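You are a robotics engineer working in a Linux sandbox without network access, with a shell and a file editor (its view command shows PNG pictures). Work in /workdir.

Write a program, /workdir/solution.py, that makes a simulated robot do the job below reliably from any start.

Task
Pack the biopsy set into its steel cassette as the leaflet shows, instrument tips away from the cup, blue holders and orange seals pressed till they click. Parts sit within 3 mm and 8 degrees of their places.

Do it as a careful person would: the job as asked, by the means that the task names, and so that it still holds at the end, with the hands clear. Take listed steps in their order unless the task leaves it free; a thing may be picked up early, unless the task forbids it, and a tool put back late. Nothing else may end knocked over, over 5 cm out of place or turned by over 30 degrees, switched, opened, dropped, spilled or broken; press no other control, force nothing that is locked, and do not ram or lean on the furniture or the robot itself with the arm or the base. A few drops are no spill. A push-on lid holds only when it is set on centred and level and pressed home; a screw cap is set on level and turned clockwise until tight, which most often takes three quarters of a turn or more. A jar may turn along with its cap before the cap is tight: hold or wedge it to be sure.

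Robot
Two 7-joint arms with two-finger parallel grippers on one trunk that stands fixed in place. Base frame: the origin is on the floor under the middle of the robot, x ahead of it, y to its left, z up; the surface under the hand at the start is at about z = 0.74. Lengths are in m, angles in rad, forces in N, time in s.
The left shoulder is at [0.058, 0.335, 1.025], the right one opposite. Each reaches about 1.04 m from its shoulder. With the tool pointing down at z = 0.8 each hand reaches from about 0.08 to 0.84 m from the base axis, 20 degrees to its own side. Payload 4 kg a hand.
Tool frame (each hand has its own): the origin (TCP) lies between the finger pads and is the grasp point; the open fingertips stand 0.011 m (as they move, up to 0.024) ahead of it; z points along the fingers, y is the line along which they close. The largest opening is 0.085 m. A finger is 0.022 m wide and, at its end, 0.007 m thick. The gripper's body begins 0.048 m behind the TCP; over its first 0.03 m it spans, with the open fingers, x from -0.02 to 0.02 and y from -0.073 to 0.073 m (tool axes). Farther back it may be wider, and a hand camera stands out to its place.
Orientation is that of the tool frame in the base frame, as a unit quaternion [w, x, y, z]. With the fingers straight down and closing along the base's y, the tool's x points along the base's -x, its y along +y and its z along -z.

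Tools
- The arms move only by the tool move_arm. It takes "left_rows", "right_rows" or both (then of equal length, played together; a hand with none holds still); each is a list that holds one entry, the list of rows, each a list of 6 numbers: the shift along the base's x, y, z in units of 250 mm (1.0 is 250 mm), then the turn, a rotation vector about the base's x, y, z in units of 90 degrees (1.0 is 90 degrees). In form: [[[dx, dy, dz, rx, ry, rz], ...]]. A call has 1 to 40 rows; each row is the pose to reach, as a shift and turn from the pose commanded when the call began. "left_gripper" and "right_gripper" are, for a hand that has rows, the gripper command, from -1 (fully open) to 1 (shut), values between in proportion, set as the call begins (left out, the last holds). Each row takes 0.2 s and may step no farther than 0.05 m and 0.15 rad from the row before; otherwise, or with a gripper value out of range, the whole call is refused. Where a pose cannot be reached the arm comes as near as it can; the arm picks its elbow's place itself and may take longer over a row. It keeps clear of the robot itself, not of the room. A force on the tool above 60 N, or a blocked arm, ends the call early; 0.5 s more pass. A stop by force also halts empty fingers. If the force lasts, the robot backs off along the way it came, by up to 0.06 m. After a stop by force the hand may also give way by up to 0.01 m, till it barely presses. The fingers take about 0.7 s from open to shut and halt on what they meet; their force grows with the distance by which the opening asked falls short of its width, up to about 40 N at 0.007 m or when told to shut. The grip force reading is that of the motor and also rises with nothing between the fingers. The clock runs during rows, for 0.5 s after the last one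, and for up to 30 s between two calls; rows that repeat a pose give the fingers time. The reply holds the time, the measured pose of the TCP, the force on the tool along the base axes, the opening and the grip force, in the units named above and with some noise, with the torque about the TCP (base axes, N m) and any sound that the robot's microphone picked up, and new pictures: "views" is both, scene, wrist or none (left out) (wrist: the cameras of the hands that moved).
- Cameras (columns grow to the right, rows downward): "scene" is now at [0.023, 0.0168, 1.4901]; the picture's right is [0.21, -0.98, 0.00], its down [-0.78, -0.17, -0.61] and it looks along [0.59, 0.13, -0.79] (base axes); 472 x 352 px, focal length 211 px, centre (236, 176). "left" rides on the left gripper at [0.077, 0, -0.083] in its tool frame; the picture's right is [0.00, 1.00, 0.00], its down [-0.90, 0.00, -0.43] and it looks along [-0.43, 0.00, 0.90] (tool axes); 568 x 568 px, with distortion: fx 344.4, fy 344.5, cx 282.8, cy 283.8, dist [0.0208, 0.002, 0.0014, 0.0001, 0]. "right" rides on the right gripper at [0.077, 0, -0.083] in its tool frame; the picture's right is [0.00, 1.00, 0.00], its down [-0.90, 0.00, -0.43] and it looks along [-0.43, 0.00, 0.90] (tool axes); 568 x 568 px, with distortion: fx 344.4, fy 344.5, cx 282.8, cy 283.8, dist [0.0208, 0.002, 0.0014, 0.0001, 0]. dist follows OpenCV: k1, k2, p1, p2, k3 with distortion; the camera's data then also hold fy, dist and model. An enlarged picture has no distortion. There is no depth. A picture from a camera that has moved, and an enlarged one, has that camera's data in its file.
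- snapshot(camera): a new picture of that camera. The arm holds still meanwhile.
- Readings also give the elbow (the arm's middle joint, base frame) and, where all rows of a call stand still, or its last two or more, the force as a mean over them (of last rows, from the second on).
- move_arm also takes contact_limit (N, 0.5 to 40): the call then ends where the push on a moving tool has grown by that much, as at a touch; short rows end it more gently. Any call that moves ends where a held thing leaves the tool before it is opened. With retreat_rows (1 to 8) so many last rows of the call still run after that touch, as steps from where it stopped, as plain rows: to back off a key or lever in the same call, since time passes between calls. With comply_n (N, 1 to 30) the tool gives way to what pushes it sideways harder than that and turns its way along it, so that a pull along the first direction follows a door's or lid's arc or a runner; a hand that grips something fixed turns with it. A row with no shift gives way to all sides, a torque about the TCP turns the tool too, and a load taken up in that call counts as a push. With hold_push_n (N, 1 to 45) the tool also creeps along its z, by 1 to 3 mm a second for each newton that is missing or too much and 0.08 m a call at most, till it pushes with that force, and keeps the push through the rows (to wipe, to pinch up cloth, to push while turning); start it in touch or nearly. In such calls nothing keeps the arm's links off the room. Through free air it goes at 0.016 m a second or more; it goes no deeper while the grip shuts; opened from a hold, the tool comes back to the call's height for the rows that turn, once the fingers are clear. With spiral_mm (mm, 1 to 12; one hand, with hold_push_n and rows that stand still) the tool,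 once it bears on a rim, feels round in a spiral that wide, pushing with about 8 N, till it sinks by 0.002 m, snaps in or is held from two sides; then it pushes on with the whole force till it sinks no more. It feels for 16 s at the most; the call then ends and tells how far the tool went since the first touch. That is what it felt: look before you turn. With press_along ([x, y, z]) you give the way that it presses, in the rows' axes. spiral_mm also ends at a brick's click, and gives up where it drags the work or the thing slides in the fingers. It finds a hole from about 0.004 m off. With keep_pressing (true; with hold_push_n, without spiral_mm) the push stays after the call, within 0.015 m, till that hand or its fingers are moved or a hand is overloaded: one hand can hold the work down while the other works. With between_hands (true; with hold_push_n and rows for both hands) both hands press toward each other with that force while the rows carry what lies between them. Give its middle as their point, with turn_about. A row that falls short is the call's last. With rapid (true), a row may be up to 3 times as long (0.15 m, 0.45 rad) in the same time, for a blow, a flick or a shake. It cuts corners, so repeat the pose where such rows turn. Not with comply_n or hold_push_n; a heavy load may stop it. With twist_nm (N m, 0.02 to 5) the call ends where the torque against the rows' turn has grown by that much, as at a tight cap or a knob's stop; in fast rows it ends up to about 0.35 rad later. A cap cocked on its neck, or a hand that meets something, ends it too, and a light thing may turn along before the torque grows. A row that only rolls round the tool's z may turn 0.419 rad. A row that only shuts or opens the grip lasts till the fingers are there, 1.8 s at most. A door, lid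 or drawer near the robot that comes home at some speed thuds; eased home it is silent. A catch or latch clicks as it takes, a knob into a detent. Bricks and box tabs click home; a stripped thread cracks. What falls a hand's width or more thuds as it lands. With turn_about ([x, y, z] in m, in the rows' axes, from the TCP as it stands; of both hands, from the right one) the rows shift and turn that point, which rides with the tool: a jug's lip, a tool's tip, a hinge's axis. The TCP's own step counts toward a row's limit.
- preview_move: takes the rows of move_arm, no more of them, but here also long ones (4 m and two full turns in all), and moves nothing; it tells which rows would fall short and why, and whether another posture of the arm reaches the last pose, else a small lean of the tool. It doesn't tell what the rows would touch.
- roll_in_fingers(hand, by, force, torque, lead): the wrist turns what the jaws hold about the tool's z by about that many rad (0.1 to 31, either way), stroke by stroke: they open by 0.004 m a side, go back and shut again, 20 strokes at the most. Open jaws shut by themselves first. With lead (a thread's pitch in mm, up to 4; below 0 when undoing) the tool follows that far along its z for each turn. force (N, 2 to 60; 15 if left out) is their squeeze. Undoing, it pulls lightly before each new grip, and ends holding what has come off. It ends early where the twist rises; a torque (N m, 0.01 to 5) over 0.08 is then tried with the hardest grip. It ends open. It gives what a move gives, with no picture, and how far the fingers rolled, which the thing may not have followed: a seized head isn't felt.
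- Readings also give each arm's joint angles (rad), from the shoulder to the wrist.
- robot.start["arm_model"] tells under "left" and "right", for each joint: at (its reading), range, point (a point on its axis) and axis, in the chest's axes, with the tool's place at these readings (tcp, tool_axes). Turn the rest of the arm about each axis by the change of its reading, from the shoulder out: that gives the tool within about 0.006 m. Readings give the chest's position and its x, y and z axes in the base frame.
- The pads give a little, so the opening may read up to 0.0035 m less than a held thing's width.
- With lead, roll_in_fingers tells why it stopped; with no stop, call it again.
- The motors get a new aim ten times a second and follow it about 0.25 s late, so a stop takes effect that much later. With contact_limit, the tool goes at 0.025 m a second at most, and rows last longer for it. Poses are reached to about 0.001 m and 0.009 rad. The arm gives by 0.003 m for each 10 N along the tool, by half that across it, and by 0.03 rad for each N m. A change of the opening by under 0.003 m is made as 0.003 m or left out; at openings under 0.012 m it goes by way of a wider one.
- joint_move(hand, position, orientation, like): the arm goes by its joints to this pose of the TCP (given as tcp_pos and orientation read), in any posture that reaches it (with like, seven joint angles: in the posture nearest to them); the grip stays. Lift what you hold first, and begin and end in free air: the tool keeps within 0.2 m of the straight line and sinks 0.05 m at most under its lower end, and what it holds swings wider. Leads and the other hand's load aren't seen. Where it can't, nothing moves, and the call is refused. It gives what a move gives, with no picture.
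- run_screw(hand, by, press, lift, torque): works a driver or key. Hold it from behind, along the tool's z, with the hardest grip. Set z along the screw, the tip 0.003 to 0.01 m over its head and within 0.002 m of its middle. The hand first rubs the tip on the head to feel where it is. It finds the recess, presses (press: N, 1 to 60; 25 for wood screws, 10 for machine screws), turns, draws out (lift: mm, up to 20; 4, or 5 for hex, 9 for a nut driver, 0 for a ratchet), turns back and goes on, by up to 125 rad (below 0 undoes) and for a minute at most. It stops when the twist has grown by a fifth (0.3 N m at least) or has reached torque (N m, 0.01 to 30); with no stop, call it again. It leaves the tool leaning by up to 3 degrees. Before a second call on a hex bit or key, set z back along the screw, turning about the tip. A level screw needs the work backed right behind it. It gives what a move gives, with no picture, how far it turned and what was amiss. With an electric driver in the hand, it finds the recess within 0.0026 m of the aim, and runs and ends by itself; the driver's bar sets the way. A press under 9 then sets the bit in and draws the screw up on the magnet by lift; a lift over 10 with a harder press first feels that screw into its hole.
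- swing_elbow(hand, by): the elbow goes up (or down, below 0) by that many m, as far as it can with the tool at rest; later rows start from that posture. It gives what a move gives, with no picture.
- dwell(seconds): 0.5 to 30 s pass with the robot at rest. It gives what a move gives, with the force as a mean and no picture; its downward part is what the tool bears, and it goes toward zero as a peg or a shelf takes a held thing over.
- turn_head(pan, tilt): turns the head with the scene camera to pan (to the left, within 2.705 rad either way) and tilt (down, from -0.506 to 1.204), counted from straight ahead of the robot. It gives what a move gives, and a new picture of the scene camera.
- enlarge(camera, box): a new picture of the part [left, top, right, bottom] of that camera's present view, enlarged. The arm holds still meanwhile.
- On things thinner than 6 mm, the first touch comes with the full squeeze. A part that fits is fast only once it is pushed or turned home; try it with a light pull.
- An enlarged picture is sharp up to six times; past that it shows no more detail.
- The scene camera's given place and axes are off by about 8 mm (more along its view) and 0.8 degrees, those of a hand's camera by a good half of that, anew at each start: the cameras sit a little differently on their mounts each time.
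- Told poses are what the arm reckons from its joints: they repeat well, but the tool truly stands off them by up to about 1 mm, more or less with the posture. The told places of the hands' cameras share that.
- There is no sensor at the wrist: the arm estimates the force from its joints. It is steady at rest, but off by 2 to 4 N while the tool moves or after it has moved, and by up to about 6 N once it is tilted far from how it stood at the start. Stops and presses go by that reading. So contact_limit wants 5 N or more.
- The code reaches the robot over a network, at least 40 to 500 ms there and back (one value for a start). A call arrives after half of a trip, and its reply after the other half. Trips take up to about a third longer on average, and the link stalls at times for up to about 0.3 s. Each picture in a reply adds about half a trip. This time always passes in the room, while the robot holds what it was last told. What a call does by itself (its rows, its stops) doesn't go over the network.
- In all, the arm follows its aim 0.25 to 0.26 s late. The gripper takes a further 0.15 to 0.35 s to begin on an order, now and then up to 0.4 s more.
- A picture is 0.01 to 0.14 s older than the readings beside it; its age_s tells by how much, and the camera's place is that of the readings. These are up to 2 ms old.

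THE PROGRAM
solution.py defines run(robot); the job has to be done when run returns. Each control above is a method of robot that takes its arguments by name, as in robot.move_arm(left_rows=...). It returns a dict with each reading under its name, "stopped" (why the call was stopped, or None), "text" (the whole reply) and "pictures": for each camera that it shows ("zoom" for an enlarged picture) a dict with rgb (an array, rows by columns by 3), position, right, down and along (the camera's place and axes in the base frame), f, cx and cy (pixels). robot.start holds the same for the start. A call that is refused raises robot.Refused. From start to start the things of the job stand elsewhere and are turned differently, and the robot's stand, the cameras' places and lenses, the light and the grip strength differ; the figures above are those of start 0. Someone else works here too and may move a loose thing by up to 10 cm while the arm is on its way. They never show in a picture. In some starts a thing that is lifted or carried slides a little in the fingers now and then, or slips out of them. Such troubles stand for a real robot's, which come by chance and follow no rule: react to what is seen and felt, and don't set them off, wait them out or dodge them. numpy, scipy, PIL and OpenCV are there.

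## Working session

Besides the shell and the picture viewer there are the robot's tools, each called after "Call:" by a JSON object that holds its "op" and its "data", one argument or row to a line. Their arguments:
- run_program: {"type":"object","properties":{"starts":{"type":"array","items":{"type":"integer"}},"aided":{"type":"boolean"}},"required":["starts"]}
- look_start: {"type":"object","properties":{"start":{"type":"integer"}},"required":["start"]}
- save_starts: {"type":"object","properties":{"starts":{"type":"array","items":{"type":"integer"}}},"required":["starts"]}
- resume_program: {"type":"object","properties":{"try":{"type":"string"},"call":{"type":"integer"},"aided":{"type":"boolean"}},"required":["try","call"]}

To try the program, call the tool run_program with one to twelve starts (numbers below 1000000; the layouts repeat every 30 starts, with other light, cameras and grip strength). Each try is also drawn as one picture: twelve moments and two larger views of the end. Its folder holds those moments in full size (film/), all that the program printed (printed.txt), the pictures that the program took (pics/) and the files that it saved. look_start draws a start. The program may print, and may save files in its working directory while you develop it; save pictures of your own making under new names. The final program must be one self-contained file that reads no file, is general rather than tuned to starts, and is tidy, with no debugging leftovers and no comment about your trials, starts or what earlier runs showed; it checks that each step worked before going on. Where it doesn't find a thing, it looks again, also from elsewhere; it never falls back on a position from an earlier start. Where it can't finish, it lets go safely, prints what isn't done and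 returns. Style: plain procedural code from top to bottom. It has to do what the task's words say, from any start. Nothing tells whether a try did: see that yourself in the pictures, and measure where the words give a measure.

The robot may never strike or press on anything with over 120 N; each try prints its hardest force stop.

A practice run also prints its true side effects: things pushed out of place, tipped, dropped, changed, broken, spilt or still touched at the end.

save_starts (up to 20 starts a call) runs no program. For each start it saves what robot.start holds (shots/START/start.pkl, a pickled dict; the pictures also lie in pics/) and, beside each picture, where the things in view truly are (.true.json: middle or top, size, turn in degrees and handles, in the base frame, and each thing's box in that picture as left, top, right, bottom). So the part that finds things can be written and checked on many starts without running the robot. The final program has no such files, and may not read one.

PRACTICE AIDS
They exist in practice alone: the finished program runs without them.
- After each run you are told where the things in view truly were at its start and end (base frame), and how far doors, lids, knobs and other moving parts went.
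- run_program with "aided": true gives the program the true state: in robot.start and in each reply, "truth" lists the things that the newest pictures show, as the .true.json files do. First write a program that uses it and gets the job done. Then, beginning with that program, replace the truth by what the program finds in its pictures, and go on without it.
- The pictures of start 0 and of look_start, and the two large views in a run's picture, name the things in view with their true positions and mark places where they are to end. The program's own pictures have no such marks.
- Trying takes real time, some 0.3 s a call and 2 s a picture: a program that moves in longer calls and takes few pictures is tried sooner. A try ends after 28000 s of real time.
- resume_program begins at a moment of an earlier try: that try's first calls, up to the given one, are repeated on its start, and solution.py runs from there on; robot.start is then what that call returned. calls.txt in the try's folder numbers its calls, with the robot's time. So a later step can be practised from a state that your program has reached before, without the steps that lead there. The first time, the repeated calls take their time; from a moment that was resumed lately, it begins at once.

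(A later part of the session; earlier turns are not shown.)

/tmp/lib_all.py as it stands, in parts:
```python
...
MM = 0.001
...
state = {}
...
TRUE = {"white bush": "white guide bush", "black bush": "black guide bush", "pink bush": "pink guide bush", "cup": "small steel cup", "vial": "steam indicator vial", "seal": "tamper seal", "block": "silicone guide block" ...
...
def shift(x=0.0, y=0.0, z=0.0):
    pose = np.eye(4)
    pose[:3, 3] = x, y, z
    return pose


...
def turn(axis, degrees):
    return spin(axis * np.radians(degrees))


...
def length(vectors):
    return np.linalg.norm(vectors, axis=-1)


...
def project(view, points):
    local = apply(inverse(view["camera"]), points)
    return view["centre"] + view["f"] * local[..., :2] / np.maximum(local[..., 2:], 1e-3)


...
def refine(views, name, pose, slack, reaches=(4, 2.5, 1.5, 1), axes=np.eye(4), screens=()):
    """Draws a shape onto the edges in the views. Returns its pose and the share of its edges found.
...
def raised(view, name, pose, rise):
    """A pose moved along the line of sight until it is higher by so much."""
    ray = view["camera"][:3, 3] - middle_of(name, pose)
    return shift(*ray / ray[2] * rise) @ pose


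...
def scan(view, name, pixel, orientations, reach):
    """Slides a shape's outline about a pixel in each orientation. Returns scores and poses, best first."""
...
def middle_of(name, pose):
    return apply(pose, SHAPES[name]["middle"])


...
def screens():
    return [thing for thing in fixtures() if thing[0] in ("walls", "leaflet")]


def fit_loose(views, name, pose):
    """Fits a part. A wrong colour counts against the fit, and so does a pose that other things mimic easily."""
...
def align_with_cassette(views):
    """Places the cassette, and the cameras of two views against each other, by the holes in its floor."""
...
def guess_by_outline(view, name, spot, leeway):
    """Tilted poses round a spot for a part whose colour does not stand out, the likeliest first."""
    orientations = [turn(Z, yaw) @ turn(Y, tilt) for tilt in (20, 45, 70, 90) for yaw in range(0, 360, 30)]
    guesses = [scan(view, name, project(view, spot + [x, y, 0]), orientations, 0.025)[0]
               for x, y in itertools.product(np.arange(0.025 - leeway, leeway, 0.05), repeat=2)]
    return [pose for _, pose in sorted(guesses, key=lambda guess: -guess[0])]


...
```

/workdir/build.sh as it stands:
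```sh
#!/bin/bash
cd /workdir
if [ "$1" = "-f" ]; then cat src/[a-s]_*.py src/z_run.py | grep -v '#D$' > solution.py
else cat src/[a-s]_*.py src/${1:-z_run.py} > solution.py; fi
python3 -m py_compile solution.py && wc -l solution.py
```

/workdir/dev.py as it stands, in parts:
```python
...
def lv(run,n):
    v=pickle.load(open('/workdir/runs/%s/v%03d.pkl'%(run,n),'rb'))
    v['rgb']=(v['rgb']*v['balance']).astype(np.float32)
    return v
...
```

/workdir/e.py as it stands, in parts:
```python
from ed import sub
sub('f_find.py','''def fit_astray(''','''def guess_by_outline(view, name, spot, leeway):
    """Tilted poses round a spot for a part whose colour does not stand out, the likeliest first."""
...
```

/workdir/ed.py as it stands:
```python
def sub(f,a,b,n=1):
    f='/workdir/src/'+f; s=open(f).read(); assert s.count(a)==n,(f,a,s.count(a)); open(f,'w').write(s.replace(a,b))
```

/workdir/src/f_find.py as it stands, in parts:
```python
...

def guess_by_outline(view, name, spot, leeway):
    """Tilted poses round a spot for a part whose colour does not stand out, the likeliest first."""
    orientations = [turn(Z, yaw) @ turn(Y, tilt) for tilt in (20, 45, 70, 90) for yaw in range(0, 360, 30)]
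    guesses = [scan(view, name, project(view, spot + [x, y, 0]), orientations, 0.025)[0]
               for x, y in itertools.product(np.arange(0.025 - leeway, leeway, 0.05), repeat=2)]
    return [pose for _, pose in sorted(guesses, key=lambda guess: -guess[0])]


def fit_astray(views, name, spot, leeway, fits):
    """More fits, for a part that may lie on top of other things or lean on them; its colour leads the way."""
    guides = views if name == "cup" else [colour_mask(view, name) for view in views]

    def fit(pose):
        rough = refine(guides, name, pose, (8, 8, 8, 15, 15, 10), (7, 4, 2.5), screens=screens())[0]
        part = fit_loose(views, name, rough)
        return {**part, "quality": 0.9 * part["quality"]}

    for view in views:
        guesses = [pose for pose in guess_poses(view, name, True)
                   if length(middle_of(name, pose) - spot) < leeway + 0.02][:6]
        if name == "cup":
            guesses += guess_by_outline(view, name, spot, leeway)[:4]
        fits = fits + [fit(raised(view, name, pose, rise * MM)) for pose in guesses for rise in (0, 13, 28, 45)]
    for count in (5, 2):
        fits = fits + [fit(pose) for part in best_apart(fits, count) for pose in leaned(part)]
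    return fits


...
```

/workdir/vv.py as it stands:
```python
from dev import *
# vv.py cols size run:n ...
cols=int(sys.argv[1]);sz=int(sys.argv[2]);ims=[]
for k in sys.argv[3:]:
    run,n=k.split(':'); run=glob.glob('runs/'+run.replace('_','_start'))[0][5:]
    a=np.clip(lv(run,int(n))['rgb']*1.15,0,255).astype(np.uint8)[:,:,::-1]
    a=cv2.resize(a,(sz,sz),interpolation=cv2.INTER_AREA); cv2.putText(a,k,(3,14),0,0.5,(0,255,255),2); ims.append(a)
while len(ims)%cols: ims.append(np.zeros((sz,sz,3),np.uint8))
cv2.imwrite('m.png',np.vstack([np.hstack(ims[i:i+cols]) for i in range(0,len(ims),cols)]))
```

```bash
cd /workdir && cat src/h_hand.py src/i_pack.py src/z_run.py
```

```text
# ---------------------------------------------------------------- handling parts

def line_up(hand, target):
    """Goes to a pose and trims the aim until the readings agree with it."""
    aim = target
    for _ in range(4):
        if not move(hand, aim, rest=2):
            raise Trouble("stopped while lining up")
        miss, tilt = (target - tool_pose(hand))[:3, 3], rotvec(target @ inverse(tool_pose(hand)))
        if length(miss[:2]) < 0.35 * MM and abs(miss[2]) < 1.2 * MM and length(tilt) < 0.006:
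            return
        aim = placed_at(spin(0.6 * tilt) @ aim, aim[:3, 3] + 0.6 * miss)


def way_in(tool):
    """The steepest way down that keeps to the plane between the fingers."""
    return unit(tool[2, 1] * tool[:3, 1] - Z)


def advance(hand, point, way=-Z):
    """Feels its way along a direction to the level of a point. Returns how far short of it the tool stays."""
    def short():
        return (point - tool_pose(hand)[:3, 3]) @ way

    move(hand, shift(*way * short()) @ state["aim"][hand], step=3 * MM, rest=1, contact_limit=6)
    return short()


def back_off(hand, distance, way=-Z):
    """Takes the load off the arm where it stands, so that the fingers drag nothing aside, and withdraws."""
    here = tool_pose(hand)
    move(hand, here, here, shift(*-way * distance) @ here, step=0.012)
    if distance > 0.02:
        state["aim"][hand] = tool_pose(hand)


def last_look(hand, name, pose, slack, axes=np.eye(4)):
    """Fits a part once more, as the hand that is about to take it sees it."""
    view = photo(hand, middle_of(name, pose), max(0.6 * SHAPES[name]["size"], 0.035))
    seen, quality = refine_closely([view], name, pose, slack, axes=axes, screens=screens())
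    match = colour_match(view, name, seen)
    note("last look", name, "%.2f %.2f" % (quality, match), brief(placed_at(seen @ inverse(pose), middle_of(name, seen) - middle_of(name, pose))), versus(name, seen))  #D
    if quality < 0.25 or match < 0.1:
        raise Trouble("it is no longer there")
    return seen


def close_on(hand, name, pose, number, way):
    """Brings the open fingers round a part, shuts them and notes how it lies in them."""
    chosen = GRIPS[KIND[name]][number]
    tool = pose @ chosen["pose"]
    line_up(hand, shift(*-way * 0.022) @ tool)
    short = advance(hand, tool[:3, 3], way)
    if short > 2.5 * MM:  # The force reading drifts, so a first touch may be a false one.
        short = advance(hand, tool[:3, 3], way)
    if short < 2.5 * MM:
        if short > 0.8 * MM:
            back_off(hand, 0.5 * MM, way)
        before, width_before = tool_pose(hand), opening(hand)
        move(hand, width=0)
        if -5 * MM < opening(hand) - chosen["width"] < 1.5 * MM:
            off = inverse(before) @ tool
            in_hand = shift(off[0, 3], 0, off[2, 3]) @ spin(Y * rotvec(off)[1]) @ inverse(chosen["pose"])
            state["held"][hand] = {"name": name, "pose": in_hand, "grip": number, "width": chosen["width"]}
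            return
        move(hand, width=width_before)
    back_off(hand, 0.045, way)
    raise Trouble("the fingers missed it")


def pick(hand, part, pose, number):
    """Picks a resting part up; pose is the part's as the grip was planned for it."""
    name, chosen = part["name"], GRIPS[KIND[part["name"]]][number]
    park(other(hand))
    state["doubts"].append((hand, number))
    tool = pose @ chosen["pose"]
    way, width = way_in(tool), opening_for(tool, chosen["width"], obstacles(surroundings(but=part)))[1]
    note("opens", "%.0f" % ((width - chosen["width"]) / MM))  #D
    travel(hand, shift(*-way * 0.045) @ tool, width=width)
    seen = last_look(hand, name, part["pose"], (1.5, 1.5, 0.3, 0.3, 0.3, 1.5))
    close_on(hand, name, seen @ inverse(part["pose"]) @ pose, number, way)
    state["doubts"].pop()
    forget(part)
    move(hand, shift(z=0.03) @ state["aim"][hand], step=0.01)


def sight_held(hand):
    """Measures how a part lies in the fingers now. One that has slid far is better gripped anew."""
    held = state["held"][hand]
    name = held["name"]
    view = photo(hand, middle_of(name, held_pose(hand)), max(0.6 * SHAPES[name]["size"], 0.028))
    fits = [refine_closely([view], name, view["tool"] @ shift(z=slide * MM) @ held["pose"], (1, 0.5, 2, 0.7, 3, 0.7),
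                           axes=view["tool"]) for slide in (0, 4, 8, 12)]
    pose, quality = fits[0]
    note("in hand", name, "%.2f" % quality, brief(inverse(view["tool"]) @ pose @ inverse(held["pose"])), versus(name, pose))  #D
    if quality < 0.8 * max(0.4, *(fit[1] for fit in fits)) and len(state["doubts"]) < 2:
        state["doubts"].append((hand, held["grip"]))
        raise Trouble("it has slid in the fingers")
    if quality > 0.25:
        held["pose"] = inverse(view["tool"]) @ pose


def let_go(hand, way):
    held = state["held"].pop(hand, {"width": opening(hand)})
    move(hand, width=held["width"] + OPEN_TO_LEAVE)
    if state["reply"][hand + "_grasp_force"] > 10:
        move(hand, width=opening(hand) + OPEN_TO_LEAVE)
    back_off(hand, 0.045, way)


def hand_over(giver, pose, number, taken_as):
    """Holds a part out in a pose and takes it with the other hand."""
    taker, name = other(giver), state["held"][giver]["name"]
    chosen = GRIPS[KIND[name]][number]
    park(taker)
    travel(giver, pose @ inverse(state["held"][giver]["pose"]))
    sight_held(giver)
    tool = held_pose(giver) @ inverse(pose) @ taken_as @ chosen["pose"]
    way = tool[:3, 2]
    travel(taker, shift(*-way * 0.05) @ tool, width=chosen["width"] + OPEN_TO_TAKE)
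    seen = last_look(taker, name, tool @ inverse(chosen["pose"]), (1.2, 1.2, 1.2, 0.7, 0.7, 0.7))
    close_on(taker, name, seen, number, way)
    let_go(giver, tool_pose(giver)[:3, 2])
    park(giver)


def set_down(hand, pose):
    """Sets the held part on a free place."""
    name, tool = state["held"][hand]["name"], pose @ inverse(state["held"][hand]["pose"])
    travel(hand, shift(z=0.04) @ tool)
    line_up(hand, shift(z=0.03) @ tool)
    advance(hand, tool[:3, 3] - 2 * MM * Z)
    back_off(hand, 0.3 * MM)
    state["loose"].append({"name": name, "pose": held_pose(hand), "quality": 0.9})
    let_go(hand, way_in(tool))


# ---------------------------------------------------------------- packing

# How far aside (mm), how high (mm) and how tilted (degrees) a part is seen in its seat.
SEATED, PASSABLE, STARTED = (2.2, 2.2, 5), (2.7, 2.5, 7), (5, 11, 14)


def press(hand, point, unloaded, most):
    """Pushes down toward a point, harder step by step, until a click, its level or a force (N) is reached.

    The loaded arm gives way outward, so the aim goes inward as it goes deeper.
    """
    aim, heard = state["aim"][hand], state["clicks"]
    inward, lag = unit((shoulder(hand) - point) * [1, 1, 0]), min((tool_pose(hand) - aim)[2, 3], 3 * MM)
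    for _ in range(10):
        load, miss = force(hand) - unloaded, point - tool_pose(hand)[:3, 3]
        if state["clicks"] > heard or load[2] > most or miss[2] > 0:
            break
        aim = shift(*(0.4 * miss + 0.1 * MM * load)[:2], -4 * MM) @ aim
        deeper = (tool_pose(hand) - aim)[2, 3] - lag - 1.5 * MM
        if not move(hand, shift(*0.32 * deeper * inward) @ aim, step=2.2 * MM, rest=1):
            break


def press_on_top(hand, part, goal, hardest):
    """Presses a part with the edge of the shut fingertips, which also draws its top toward its place.

    Tells by the click or by the height whether it is home.
    """
    name = part["name"]
    top = np.array([12.5 * MM * (name == "block"), 0, SHAPES[name]["corners"][:, 2].max()])
    wanted, seen = apply(goal, top), apply(part["pose"], top)
    tools = {lean: placed_at(outward(hand, wanted, lean), wanted) @ shift(11 * MM, 0, -fingertip(0))
             for lean in (10, 18, 26, 34)}
    tool = tools[min(tools, key=lambda lean: strain(hand, tools[lean]) + lean / 20)]
    travel(hand, shift(*(seen - wanted)[:2], 0.025) @ tool, width=0)
    line_up(hand, shift(*(seen - wanted)[:2], 0.014) @ tool)
    unloaded, heard = force(hand), state["clicks"]

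    def is_home(allowance):
        return state["clicks"] > heard if name in CLICKING else -2.5 * MM < (tool_pose(hand) - tool)[2, 3] < allowance

    advance(hand, tool[:3, 3] - 4 * MM * Z)
    if state["clicks"] == heard:
        press(hand, tool[:3, 3] - 3 * MM * Z, unloaded, 22)
    load, lag = (force(hand) - unloaded)[2], (state["aim"][hand] - tool_pose(hand))[:3, 3]
    note("on top %.1f" % ((tool_pose(hand) - tool)[2, 3] / MM), "load %.0f" % load)  #D
    if load > 18 and not is_home(0.7 * MM):
        move(hand, shift(*lag * (hardest / load - 1)) @ state["aim"][hand], step=4 * MM, rest=3)
    home = is_home(2 * MM)
    note("PRESSED ON TOP", name, "%.1f" % ((tool_pose(hand) - tool)[2, 3] / MM), home)  #D
    back_off(hand, 0.04)
    return home


def feel_for_seat(hand, tool, depth, lowest, allowance):
    """Lowers the held part onto its seat, each time a little farther aside, till it sinks in. Returns that spot."""
    line_up(hand, shift(z=depth + 3 * MM) @ tool)
    above, heard = state["aim"][hand], state["clicks"]
    for hop in range(22):
        aside = shift(*turn(Z, 137.5 * hop)[:3, 1] * 0.42 * MM * np.sqrt(max(hop - 1, 0)))
        lift = [aside @ above] * 3 * (hop > 0)
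        move(hand, *lift, shift(z=lowest - depth - 3 * MM) @ aside @ above, step=3 * MM, rest=1)
        miss, tilt = (aside @ tool - tool_pose(hand))[:3, 3], rotvec(tool @ inverse(tool_pose(hand)))
        note("    hop", hop, np.round((tool_pose(hand) - tool)[:3, 3] / MM, 1).tolist(), np.round(np.degrees(-tilt), 1).tolist())  #D
        if state["clicks"] > heard or -miss[2] < allowance:
            note("HOPS", hop)  #D
            return (aside @ tool)[:2, 3]
        above = placed_at(spin(0.5 * tilt * Z) @ above, above[:3, 3] + 0.6 * miss * [1, 1, 0])
    back_off(hand, depth + 0.02)
    raise Trouble("it does not go in")


def insert(hand, seat_in_cassette):
    """Puts the held part into its seat, presses it in if it is a push fit, and lets go."""
    held = state["held"][hand]
    name, heard = held["name"], state["clicks"]
    depth, lowest, allowance = np.multiply(ENTRY[KIND[name]], MM)
    travel(hand, shift(z=depth + 0.012) @ state["cassette"] @ seat_in_cassette @ inverse(held["pose"]))
    sight_held(hand)
    sight_cassette(photo(hand, (state["cassette"] @ seat_in_cassette)[:3, 3], 0.1))
    tool, unloaded = state["cassette"] @ seat_in_cassette @ inverse(held["pose"]), force(hand)
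    spot = feel_for_seat(hand, tool, depth, lowest, allowance)
    if name in PUSH_FITS and state["clicks"] == heard:
        press(hand, np.r_[tool_pose(hand)[:2, 3], tool[2, 3] - 4 * MM * (name in CLICKING)], unloaded, 26)
    note("INSERTED", name, "%.1f" % ((tool_pose(hand) - tool)[2, 3] / MM), "clicks", state["clicks"] - heard)  #D
    if name in BUSHES + INSTRUMENTS:
        line_up(hand, placed_at(tool, [*spot, tool_pose(hand)[2, 3]]))
    else:
        back_off(hand, 0.5 * MM)
    let_go(hand, way_in(tool))


def in_place(part, goal, limits):
    """Whether a part is seen well enough and near enough to its goal; the cup's empty ring looks much like it."""
    off = (middle_of(part["name"], part["pose"]) - middle_of(part["name"], goal)) / MM
    errors = length(off[:2]), off[2], angle_between(part["pose"][:3, 2], goal[:3, 2])
    return part["quality"] > FAIR_FIT + 0.07 * (part["name"] == "cup") and np.less(errors, limits).all()


def view_cassette(hand, spot, half):
    views = look_twice(hand, state["cassette"], spot, (half, half))
    align_with_cassette(views)
    return views


def fit_seated(views, name, goal):
    """Fits a part in its seat, where it may stand proud and, as a push fit, askew."""
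    covers = screens() + [thing for thing in packed_things() if thing[0] != name]
    leans = [UPRIGHT] + [turn(axis, 7) for axis in (X, Y, -X, -Y) if name in PUSH_FITS]
    fits = [refine_closely(views, name, shift(z=rise * MM) @ goal @ lean, [3] * 6, screens=covers)
            for rise in (0, 4, 8) for lean in leans]
    pose, quality = max(fits, key=lambda fit: fit[1] - 0.02 * (fit[0] - goal)[2, 3] / MM)
    quality *= min(1, 0.65 + max(colour_match(view, name, pose) for view in views))
    note("CHECK", name, "%.2f" % quality, brief(placed_at(pose @ inverse(goal), middle_of(name, pose) - middle_of(name, goal))), versus(name, pose))  #D
    return {"name": name, "pose": tip_as_seen(views, name, pose), "quality": quality}


def make_sure(hand, name, seat_in_cassette):
    """Looks at a part that went in without a click; a push fit is pressed from above till it is home and straight."""
    home = name not in PUSH_FITS
    for hardest in (48, 52, 55, None):
        spot = middle_of(name, state["cassette"] @ seat_in_cassette)
        views = view_cassette(hand, spot, max(0.07, 0.6 * SHAPES[name]["size"]))
        goal = state["cassette"] @ seat_in_cassette
        part = fit_seated(views, name, goal)
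        if home and in_place(part, goal, SEATED):
            return
        if not hardest and name in BUSHES and in_place(part, goal, PASSABLE):
            return
        if not (hardest and name in PUSH_FITS and in_place(part, goal, STARTED)):
            break
        home = press_on_top(hand, part, goal, hardest)
        if home and name in CLICKING:
            return
    state["loose"].append({**part, "quality": 1})
    raise Trouble("it is not in its place")


def follow(stops, name, part, seat_in_cassette):
    """Carries a plan out as far as the first place where the part is let go; tells whether that is its seat."""
    for i, (action, hand, number, pose) in enumerate(stops):
        if action == "take" and i == 0:
            pick(hand, part, pose, number)
        elif action == "meeting":
            hand_over(hand, pose, *stops[i + 1][2:])
        elif action == "place":
            set_down(hand, pose)
            return False
        elif action == "seat":
            heard = state["clicks"]
            insert(hand, inverse(state["cassette"]) @ pose)
            if name not in CLICKING or state["clicks"] <= heard:
                make_sure(hand, name, seat_in_cassette)
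            return True


def make_room(part):
    """Takes a loose part that lies hard by this one to a free place; tells whether there was one."""
    outline_points = cKDTree(apply(part["pose"], SHAPES[part["name"]]["edges"][:, 0]))
    nearness = [(outline_points.query(apply(loose["pose"], SHAPES[loose["name"]]["edges"][:, 0]))[0].min(), i)
                for i, loose in enumerate(state["loose"]) if loose is not part]
    neighbour = nearness and min(nearness)[0] < 0.025 and examine(state["loose"][min(nearness)[1]])
    stops = neighbour and plan(neighbour["name"], None, neighbour)
    if stops:
        follow(stops, neighbour["name"], neighbour, None)
    return bool(stops)


def pack(name, seat_in_cassette):
    """Does one step of the leaflet. After a mishap it sets the part down, finds it again and starts afresh.

    A bush that sticks in its hole is only pressed again: a pull would lift the cassette.
    """
    state["doubts"], mishap, regrip = [], "it was only moved about", False
    for _ in range(12):
        holder, part = next(iter(state["held"]), None), None
        carried = state["held"][holder]["name"] if holder else name
        regrip = holder and (carried != name or not regrip)
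        try:
            part = None if holder else locate(name)
            goal = state["cassette"] @ seat_in_cassette
            if part and name not in CLICKING and in_place(part, goal, STARTED if name in BUSHES else SEATED):
                forget(part)
                if name in BUSHES:
                    make_sure(nearer_hand(goal[:3, 3]), name, seat_in_cassette)
                return
            stops = plan(carried, None if regrip else goal, part, holder)
            if not stops and not (part and make_room(part)):
                raise Trouble("no grip reaches it")
            if follow(stops, name, part, seat_in_cassette):
                return
        except (Trouble, state["robot"].Refused) as trouble:
            mishap = trouble
            print("Mishap with the %s: %s" % (name, trouble))
            if any(part is loose for loose in state["loose"]) and part["quality"] < GOOD_FIT:
                refute(part)
            note("TROUBLE", name, trouble)  #D
            state["troubles"] = state.get("troubles", 0) + 1  #D
            if state["troubles"] > 9: break  #D
    raise Trouble("%s: %s" % (name, mishap))


def review_packed():
    """Before the lid goes on: a part that lay loosely in its seat and is no longer there is to be packed anew."""
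    centre = state["cassette"][:3, 3]
    views = view_cassette(nearer_hand(centre), centre, 0.13)
    for name, goal in packed_things():
        if name not in PUSH_FITS:
            part = fit_seated(views, name, goal)
            if not in_place(part, goal, PASSABLE):
                state["packed"] = [thing for thing in state["packed"] if thing[0] != name]
                state["loose"].append({**part, "quality": 1})


# ---------------------------------------------------------------- the job

def get_ready():
    """Calibrates both hand cameras on the cassette and takes stock of the table."""
    state["aim"] = {hand: tool_pose(hand) for hand in HANDS}
    state["mount"] = {hand: inverse(tool_pose(hand)) @ told_camera(state["lens"][hand]) for hand in HANDS}
    state["skew"] = {hand: np.eye(4) for hand in HANDS}
    state["balance"] = {hand: np.ones(3, np.float32) for hand in HANDS}
    state["cassette"] = find_cassette("left")
    views = []
    for hand in HANDS:
        state["board"] = state["cassette"] @ shift(-0.08, 0, -FLOOR_HEIGHT)
        state["leaflet"] = state["board"] @ shift(0.185) @ LEAFLET_SLANT @ np.diag([1, 1.3, 1, 1])
        park(other(hand))
        calibrate(hand)
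        state["board"] = state["cassette"] @ shift(-0.08, 0, -FLOOR_HEIGHT)
        views += look_round(hand)
    state["board"] = refine(views, "board", state["board"], (2, 2, 0.3, 0.01, 0.01, 1), screens=screens())[0]
    note("board", brief(state["board"]))  #D
    find_leaflet(views[::4])
    remember([part for view in views for name in KIND for part in detect(view, name)])
    note("stock", "; ".join("%s %.2f %s" % (p["name"], p["quality"], np.round(middle_of(p["name"], p["pose"]) / MM).astype(int).tolist()) for p in state["loose"]))  #D


def stand_down(hand):
    """Sets down what a hand still holds and takes the hand out of the way."""
    if hand in state["held"]:
        try:
            stops = plan(state["held"][hand]["name"], None, holder=hand)
            if len(stops) != 1:
                raise Trouble("no free place in reach")
            set_down(hand, stops[0][3])
        except Trouble:
            advance(hand, tool_pose(hand)[:3, 3] * [1, 1, 0] + TABLE_HEIGHT * Z)
            let_go(hand, -Z)
    park(hand)


def run(robot):
    state.update(robot=robot, reply=robot.start, lens=robot.start["pictures"], clicks=0,
                 held={}, loose=[], packed=[], refuted=[], doubts=[])
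    try:
        get_ready()
        reviewed = False
        while steps_left():
            if steps_left()[0][0] == "lid" and not reviewed:
                note("STEP review")  #D
                review_packed()
                reviewed = True
            name, seat_in_cassette = steps_left()[0]
            note("STEP", name)  #D
            pack(name, seat_in_cassette)
            state["packed"].append((name, seat_in_cassette))
    except Exception as trouble:
        print("Stopped,", trouble)
    for hand in HANDS:
        try:
            stand_down(hand)
        except (Trouble, robot.Refused) as trouble:
            print("The", hand, "hand is not parked:", trouble)
    if steps_left():
        print("Not done:", ", ".join(name for name, _ in steps_left()))
    else:
        print("The set is packed and sealed.")
```

```bash
cd /workdir && cat > d2.py <<'E'
from dev import *
import dev,time
R,n,name='032_start163',117,'cup'
views=[lv(R,k) for k in (n,n+1)]; state.update(views[1]['state']); state['refuted']=[]
part=max((p for p in state['loose'] if p['name']==name),key=lambda p:p['quality'])
spot=middle_of(name,part['pose']); print(spot,part.get('leeway'))
align_with_cassette(views)
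t=[t for t in state['truth'] if t['name']==TRUE[name]][0]; c=np.array(t['centre']); print(t)
for v in views:
    t0=time.time()
    gs=guess_by_outline(v,name,spot,part.get('leeway',.025)); print('time',time.time()-t0,project(v,c))
    for p in gs[:8]:
        out=[]
        for rise in (0,13,28,45):
            rough=refine(views,name,raised(v,name,p,rise*MM),(8,8,8,15,15,10),(7,4,2.5),screens=screens())[0]
            f=fit_loose(views,name,rough); out.append('%.2f/%.0f'%(f['quality'],length(middle_of(name,f['pose'])-c)/MM))
        print(np.round(project(v,middle_of(name,p))),p[:3,2],out)
E
./build.sh; python3 d2.py; python3 vv.py 2 600 032_163:117 032_163:118
```

```text
1828 solution.py
[ 0.74 -0.14  0.77] 0.1
    cassette 67 64 [-0.03, -0.23, -0.2, -0.03]
    cassette 91 91 [-0.01, 0.16, 0.07, 0.02]
{'name': 'small steel cup', 'centre': [0.703, -0.152, 0.795], 'size': [0.036, 0.036, 0.028], 'yaw': -10.0, 'tilt': 48, 'foot_top_z': [0.769, 0.82]}
time 2.170456886291504 [253.54 382.75]
[236. 236.] [ 0.17 -0.3   0.94] ['0.43/64', '0.37/61', '0.28/60', '0.24/64']
[ 57. 154.] [-1.  0.  0.] ['0.24/130', '0.28/120', '0.21/110', '0.25/104']
[ 44. 291.] [-0.94  0.    0.34] ['0.24/105', '0.24/97', '0.26/87', '0.27/78']
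[251. 460.] [-0. -1.  0.] ['0.28/53', '0.29/46', '0.35/34', '0.29/32']
[277. 207.] [-1.  0.  0.] ['0.21/76', '0.24/73', '0.21/74', '0.26/75']
[ 59. 119.] [0.94 0.   0.34] ['0.26/137', '0.21/129', '0.18/118', '0.17/114']
[315. 364.] [-0.94  0.    0.34] ['0.27/32', '0.24/28', '0.24/27', '0.19/38']
[120. 458.] [-0.94  0.    0.34] ['0.24/91', '0.25/80', '0.30/67', '0.33/58']
time 2.115489959716797 [385.39 264.29]
[351. 148.] [-0.34  0.    0.94] ['0.36/62', '0.44/56', '0.40/51', '0.36/53']
[474. 400.] [-1.  0.  0.] ['0.41/102', '0.38/92', '0.29/80', '0.28/72']
[369. 255.] [-0.17  0.3   0.94] ['0.39/23', '0.39/11', '0.29/11', '0.27/26']
[313. 309.] [0. 1. 0.] ['0.33/43', '0.31/37', '0.37/38', '0.33/44']
[144. 278.] [1. 0. 0.] ['0.28/117', '0.31/112', '0.31/112', '0.26/108']
[197. 103.] [0.94 0.   0.34] ['0.26/117', '0.27/111', '0.19/106', '0.23/103']
[322. 276.] [-0. -1.  0.] ['0.30/32', '0.27/31', '0.32/28', '0.27/40']
[329. 304.] [-0.   -0.94  0.34] ['0.26/33', '0.22/29', '0.27/34', '0.35/44']
```

View /workdir/m.png

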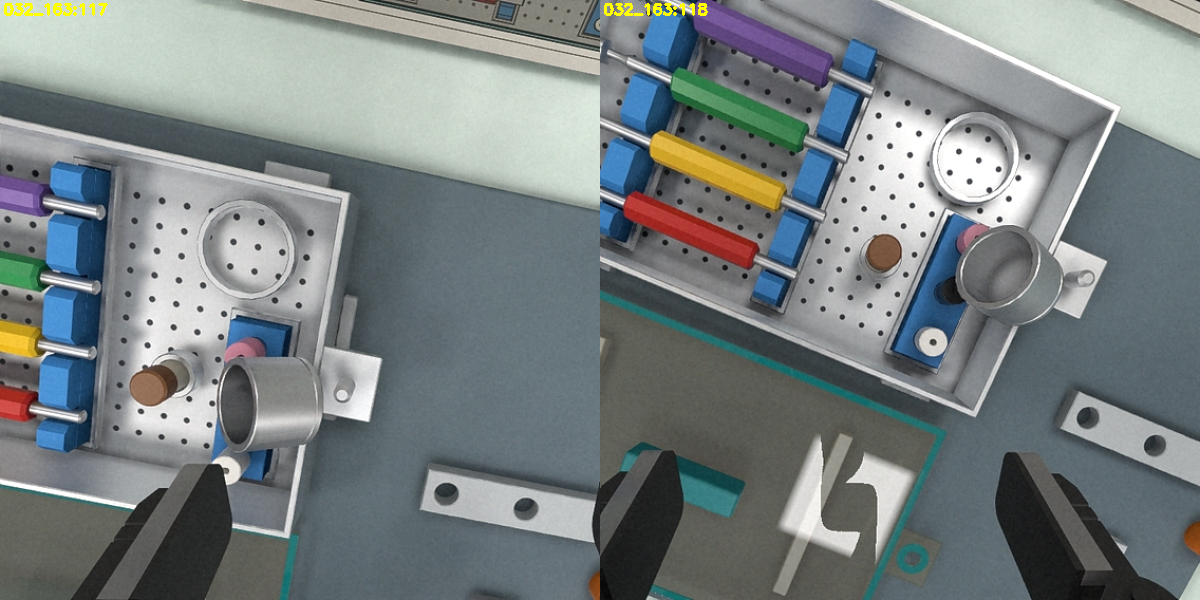

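```bash
cd /workdir && cat > d3.py <<'E'
from dev import *
import dev,time
R,n,name='032_start163',117,'cup'
views=[lv(R,k) for k in (n,n+1)]; state.update(views[1]['state']); state['refuted']=[]
part=max((p for p in state['loose'] if p['name']==name),key=lambda p:p['quality'])
spot=middle_of(name,part['pose']); print(spot,part.get('leeway'))
align_with_cassette(views)
t=[t for t in state['truth'] if t['name']==TRUE[name]][0]; c=np.array(t['centre']); print(t)
def guess(view,name,spot,leeway,rise):
    lowered={**view,'camera':shift(z=-rise)@view['camera']}
    orientations = [turn(Z, yaw) @ turn(Y, tilt) for tilt in (20, 40, 60) for yaw in range(0, 360, 20)]
    guesses = [g for x, y in itertools.product(np.arange(0.025 - leeway, leeway, 0.05), repeat=2) for g in scan(lowered, name, project(view, spot + [x, y, 0]), orientations, 0.025)[:3]]
    return [(s,shift(z=rise)@pose) for s, pose in sorted(guesses, key=lambda guess: -guess[0])]
for rise in (0.012,0.02,0.03):
  for v in views:
    t0=time.time()
    gs=guess(v,name,spot,part.get('leeway',.025),rise); print('rise',rise,'time',time.time()-t0,project(v,c))
    for s,p in gs[:9]:
        rough=refine(views,name,p,(8,8,8,15,15,10),(7,4,2.5),screens=screens())[0]
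        f=fit_loose(views,name,rough)
        print('%.2f'%s,np.round(project(v,middle_of(name,p))),p[:3,2],'%.2f/%.0f'%(f['quality'],length(middle_of(name,f['pose'])-c)/MM))
E
python3 d3.py
```

```text
[ 0.74 -0.14  0.77] 0.1
    cassette 67 64 [-0.03, -0.23, -0.2, -0.03]
    cassette 91 91 [-0.01, 0.16, 0.07, 0.02]
{'name': 'small steel cup', 'centre': [0.703, -0.152, 0.795], 'size': [0.036, 0.036, 0.028], 'yaw': -10.0, 'tilt': 48, 'foot_top_z': [0.769, 0.82]}
rise 0.012 time 2.5057404041290283 [253.54 382.75]
0.73 [235. 235.] [-0.06 -0.34  0.94] 0.39/62
0.73 [233. 236.] [ 0.17 -0.3   0.94] 0.31/62
0.70 [238. 237.] [ 0.06 -0.34  0.94] 0.33/61
0.54 [263. 247.] [0.32 0.56 0.77] 0.31/54
0.52 [ 35. 351.] [-0.87  0.    0.5 ] 0.28/95
0.47 [261. 252.] [0.49 0.41 0.77] 0.29/53
0.47 [263. 249.] [0.11 0.63 0.77] 0.29/56
0.42 [134. 392.] [ 0.49 -0.41  0.77] 0.30/56
0.42 [253. 446.] [0.34 0.   0.94] 0.28/35
rise 0.012 time 2.4698140621185303 [385.39 264.29]
0.79 [348. 156.] [-0.32  0.12  0.94] 0.36/55
0.78 [346. 154.] [-0.34  0.    0.94] 0.39/55
0.73 [350. 160.] [-0.26  0.22  0.94] 0.39/53
0.64 [373. 253.] [-0.06  0.34  0.94] 0.38/15
0.63 [379. 253.] [-0.26  0.22  0.94] 0.41/16
0.59 [373. 253.] [-0.17  0.3   0.94] 0.35/16
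0.57 [445.  46.] [0.87 0.   0.5 ] 0.13/105
0.55 [332.  41.] [0.87 0.   0.5 ] 0.25/102
0.54 [324.  38.] [0.87 0.   0.5 ] 0.29/103
rise 0.02 time 2.447443962097168 [253.54 382.75]
0.68 [245. 230.] [-0.06 -0.34  0.94] 0.29/61
0.64 [238. 233.] [ 0.17 -0.3   0.94] 0.29/61
0.64 [241. 235.] [ 0.06 -0.34  0.94] 0.29/60
0.55 [263. 245.] [0.32 0.56 0.77] 0.31/55
0.53 [263. 245.] [0.26 0.22 0.94] 0.30/56
0.53 [262. 230.] [-0.17  0.3   0.94] 0.37/62
0.50 [ 78. 431.] [-0.87  0.    0.5 ] 0.46/76
0.47 [135. 392.] [ 0.49 -0.41  0.77] 0.28/51
0.43 [260. 352.] [0.34 0.   0.94] 0.31/14
rise 0.02 time 2.416416883468628 [385.39 264.29]
0.79 [351. 155.] [-0.32  0.12  0.94] 0.35/52
0.74 [348. 154.] [-0.34  0.    0.94] 0.39/52
0.69 [352. 159.] [-0.26  0.22  0.94] 0.40/51
0.61 [370. 252.] [-0.17  0.3   0.94] 0.43/10
0.60 [373. 252.] [-0.06  0.34  0.94] 0.37/9
0.60 [387. 262.] [-0.11  0.63  0.77] 0.67/1
0.54 [200.  83.] [0.87 0.   0.5 ] 0.34/113
0.52 [316. 320.] [ 0.15 -0.85  0.5 ] 0.31/41
0.52 [409. 112.] [0.87 0.   0.5 ] 0.46/66
rise 0.03 time 2.4404854774475098 [253.54 382.75]
0.66 [247. 232.] [ 0.17 -0.3   0.94] 0.35/61
0.64 [242. 231.] [-0.06 -0.34  0.94] 0.33/60
0.61 [259. 248.] [0.26 0.22 0.94] 0.31/54
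0.58 [258. 244.] [0.17 0.3  0.94] 0.29/57
0.56 [260. 228.] [-0.06  0.34  0.94] 0.31/63
0.55 [261. 245.] [0.26 0.22 0.94] 0.30/55
0.51 [ 85. 432.] [-0.87  0.    0.5 ] 0.37/68
0.46 [265. 349.] [0.34 0.   0.94] 0.31/18
0.46 [138. 390.] [ 0.49 -0.41  0.77] 0.29/45
rise 0.03 time 2.3701019287109375 [385.39 264.29]
0.68 [350. 156.] [-0.34  0.    0.94] 0.38/49
0.68 [351. 152.] [-0.32  0.12  0.94] 0.38/50
0.64 [366. 167.] [-0.32  0.56  0.77] 0.36/43
0.61 [311.  69.] [0.87 0.   0.5 ] 0.36/86
0.58 [381. 255.] [-0.26  0.22  0.94] 0.33/9
0.55 [368. 250.] [-0.17  0.3   0.94] 0.36/13
0.53 [384. 261.] [-0.11  0.63  0.77] 0.50/4
0.52 [405. 113.] [0.87 0.   0.5 ] 0.39/60
0.51 [308. 333.] [0.26 0.22 0.94] 0.28/46
```

```bash
cd /workdir && python3 - <<'E'
from ed import sub
sub('f_find.py','''def guess_by_outline(view, name, spot, leeway):
    """Tilted poses round a spot for a part whose colour does not stand out, the likeliest first."""
    orientations = [turn(Z, yaw) @ turn(Y, tilt) for tilt in (20, 45, 70, 90) for yaw in range(0, 360, 30)]
    guesses = [scan(view, name, project(view, spot + [x, y, 0]), orientations, 0.025)[0]
               for x, y in itertools.product(np.arange(0.025 - leeway, leeway, 0.05), repeat=2)]
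    return [pose for _, pose in sorted(guesses, key=lambda guess: -guess[0])]


''','')
sub('f_find.py','''        if name == "cup":
            guesses += guess_by_outline(view, name, spot, leeway)[:4]
''','')
E
./build.sh; cp -r src src_033; nproc; ls /tmp/reg_*; (time python3 reg.py c33 '.' runs/030_*) 2>&1 | tail -4; grep -c . /tmp/reg_c33.txt; grep -E 'PHANTOM| -$' /tmp/reg_c33.txt
```

```text
1818 solution.py
2
/tmp/reg_new.txt
/tmp/reg_old.txt

real	2m58.560s
user	5m52.465s
sys	0m0.360s
160
030_start138 143 cup near 263/ 25 -
030_start138 146 cup near 257/ 25 -
030_start138 156 cup near 445/ 25 -
030_start138 159 cup near 420/ 25 -
030_start152 124 cup near  64/ 25 -
030_start156 34 bar near  61/ 25 -
```

```bash
cd /workdir && python3 - <<'E'
import re,ast
for l in open('/tmp/reg_c33.txt'):
    m=re.search(r'\[.*?\]',l)
    if m:
        v=ast.literal_eval(m.group(0))
        if max(map(abs,v))>2: print(l.strip())
E
./build.sh; grep -c '#D' solution.py
```

```text
030_start138 169 cup near   2/ 25 0.56  [-0.2, -2.6, 0.9] yaw 72.0 tilt 17 (est 15.3)
030_start154 79 yellow obturator near   6/ 25 0.82  [2.1, 0.0, -0.9] yaw -90.0 tilt 45 (est 90.0)
030_start154 86 yellow obturator near   6/ 25 0.82  [2.1, 0.5, -1.2] yaw -90.0 tilt 45 (est 90.0)
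030_start154 91 red probe near  33/100 0.61  [1.2, -0.9, -3.5] yaw -96.0 tilt 120 (est 90.0)
030_start156 74 yellow obturator near   9/ 25 0.66  [-1.1, 0.7, 2.1] yaw -180.0 tilt 15 (est 90.4)
1818 solution.py
48
```

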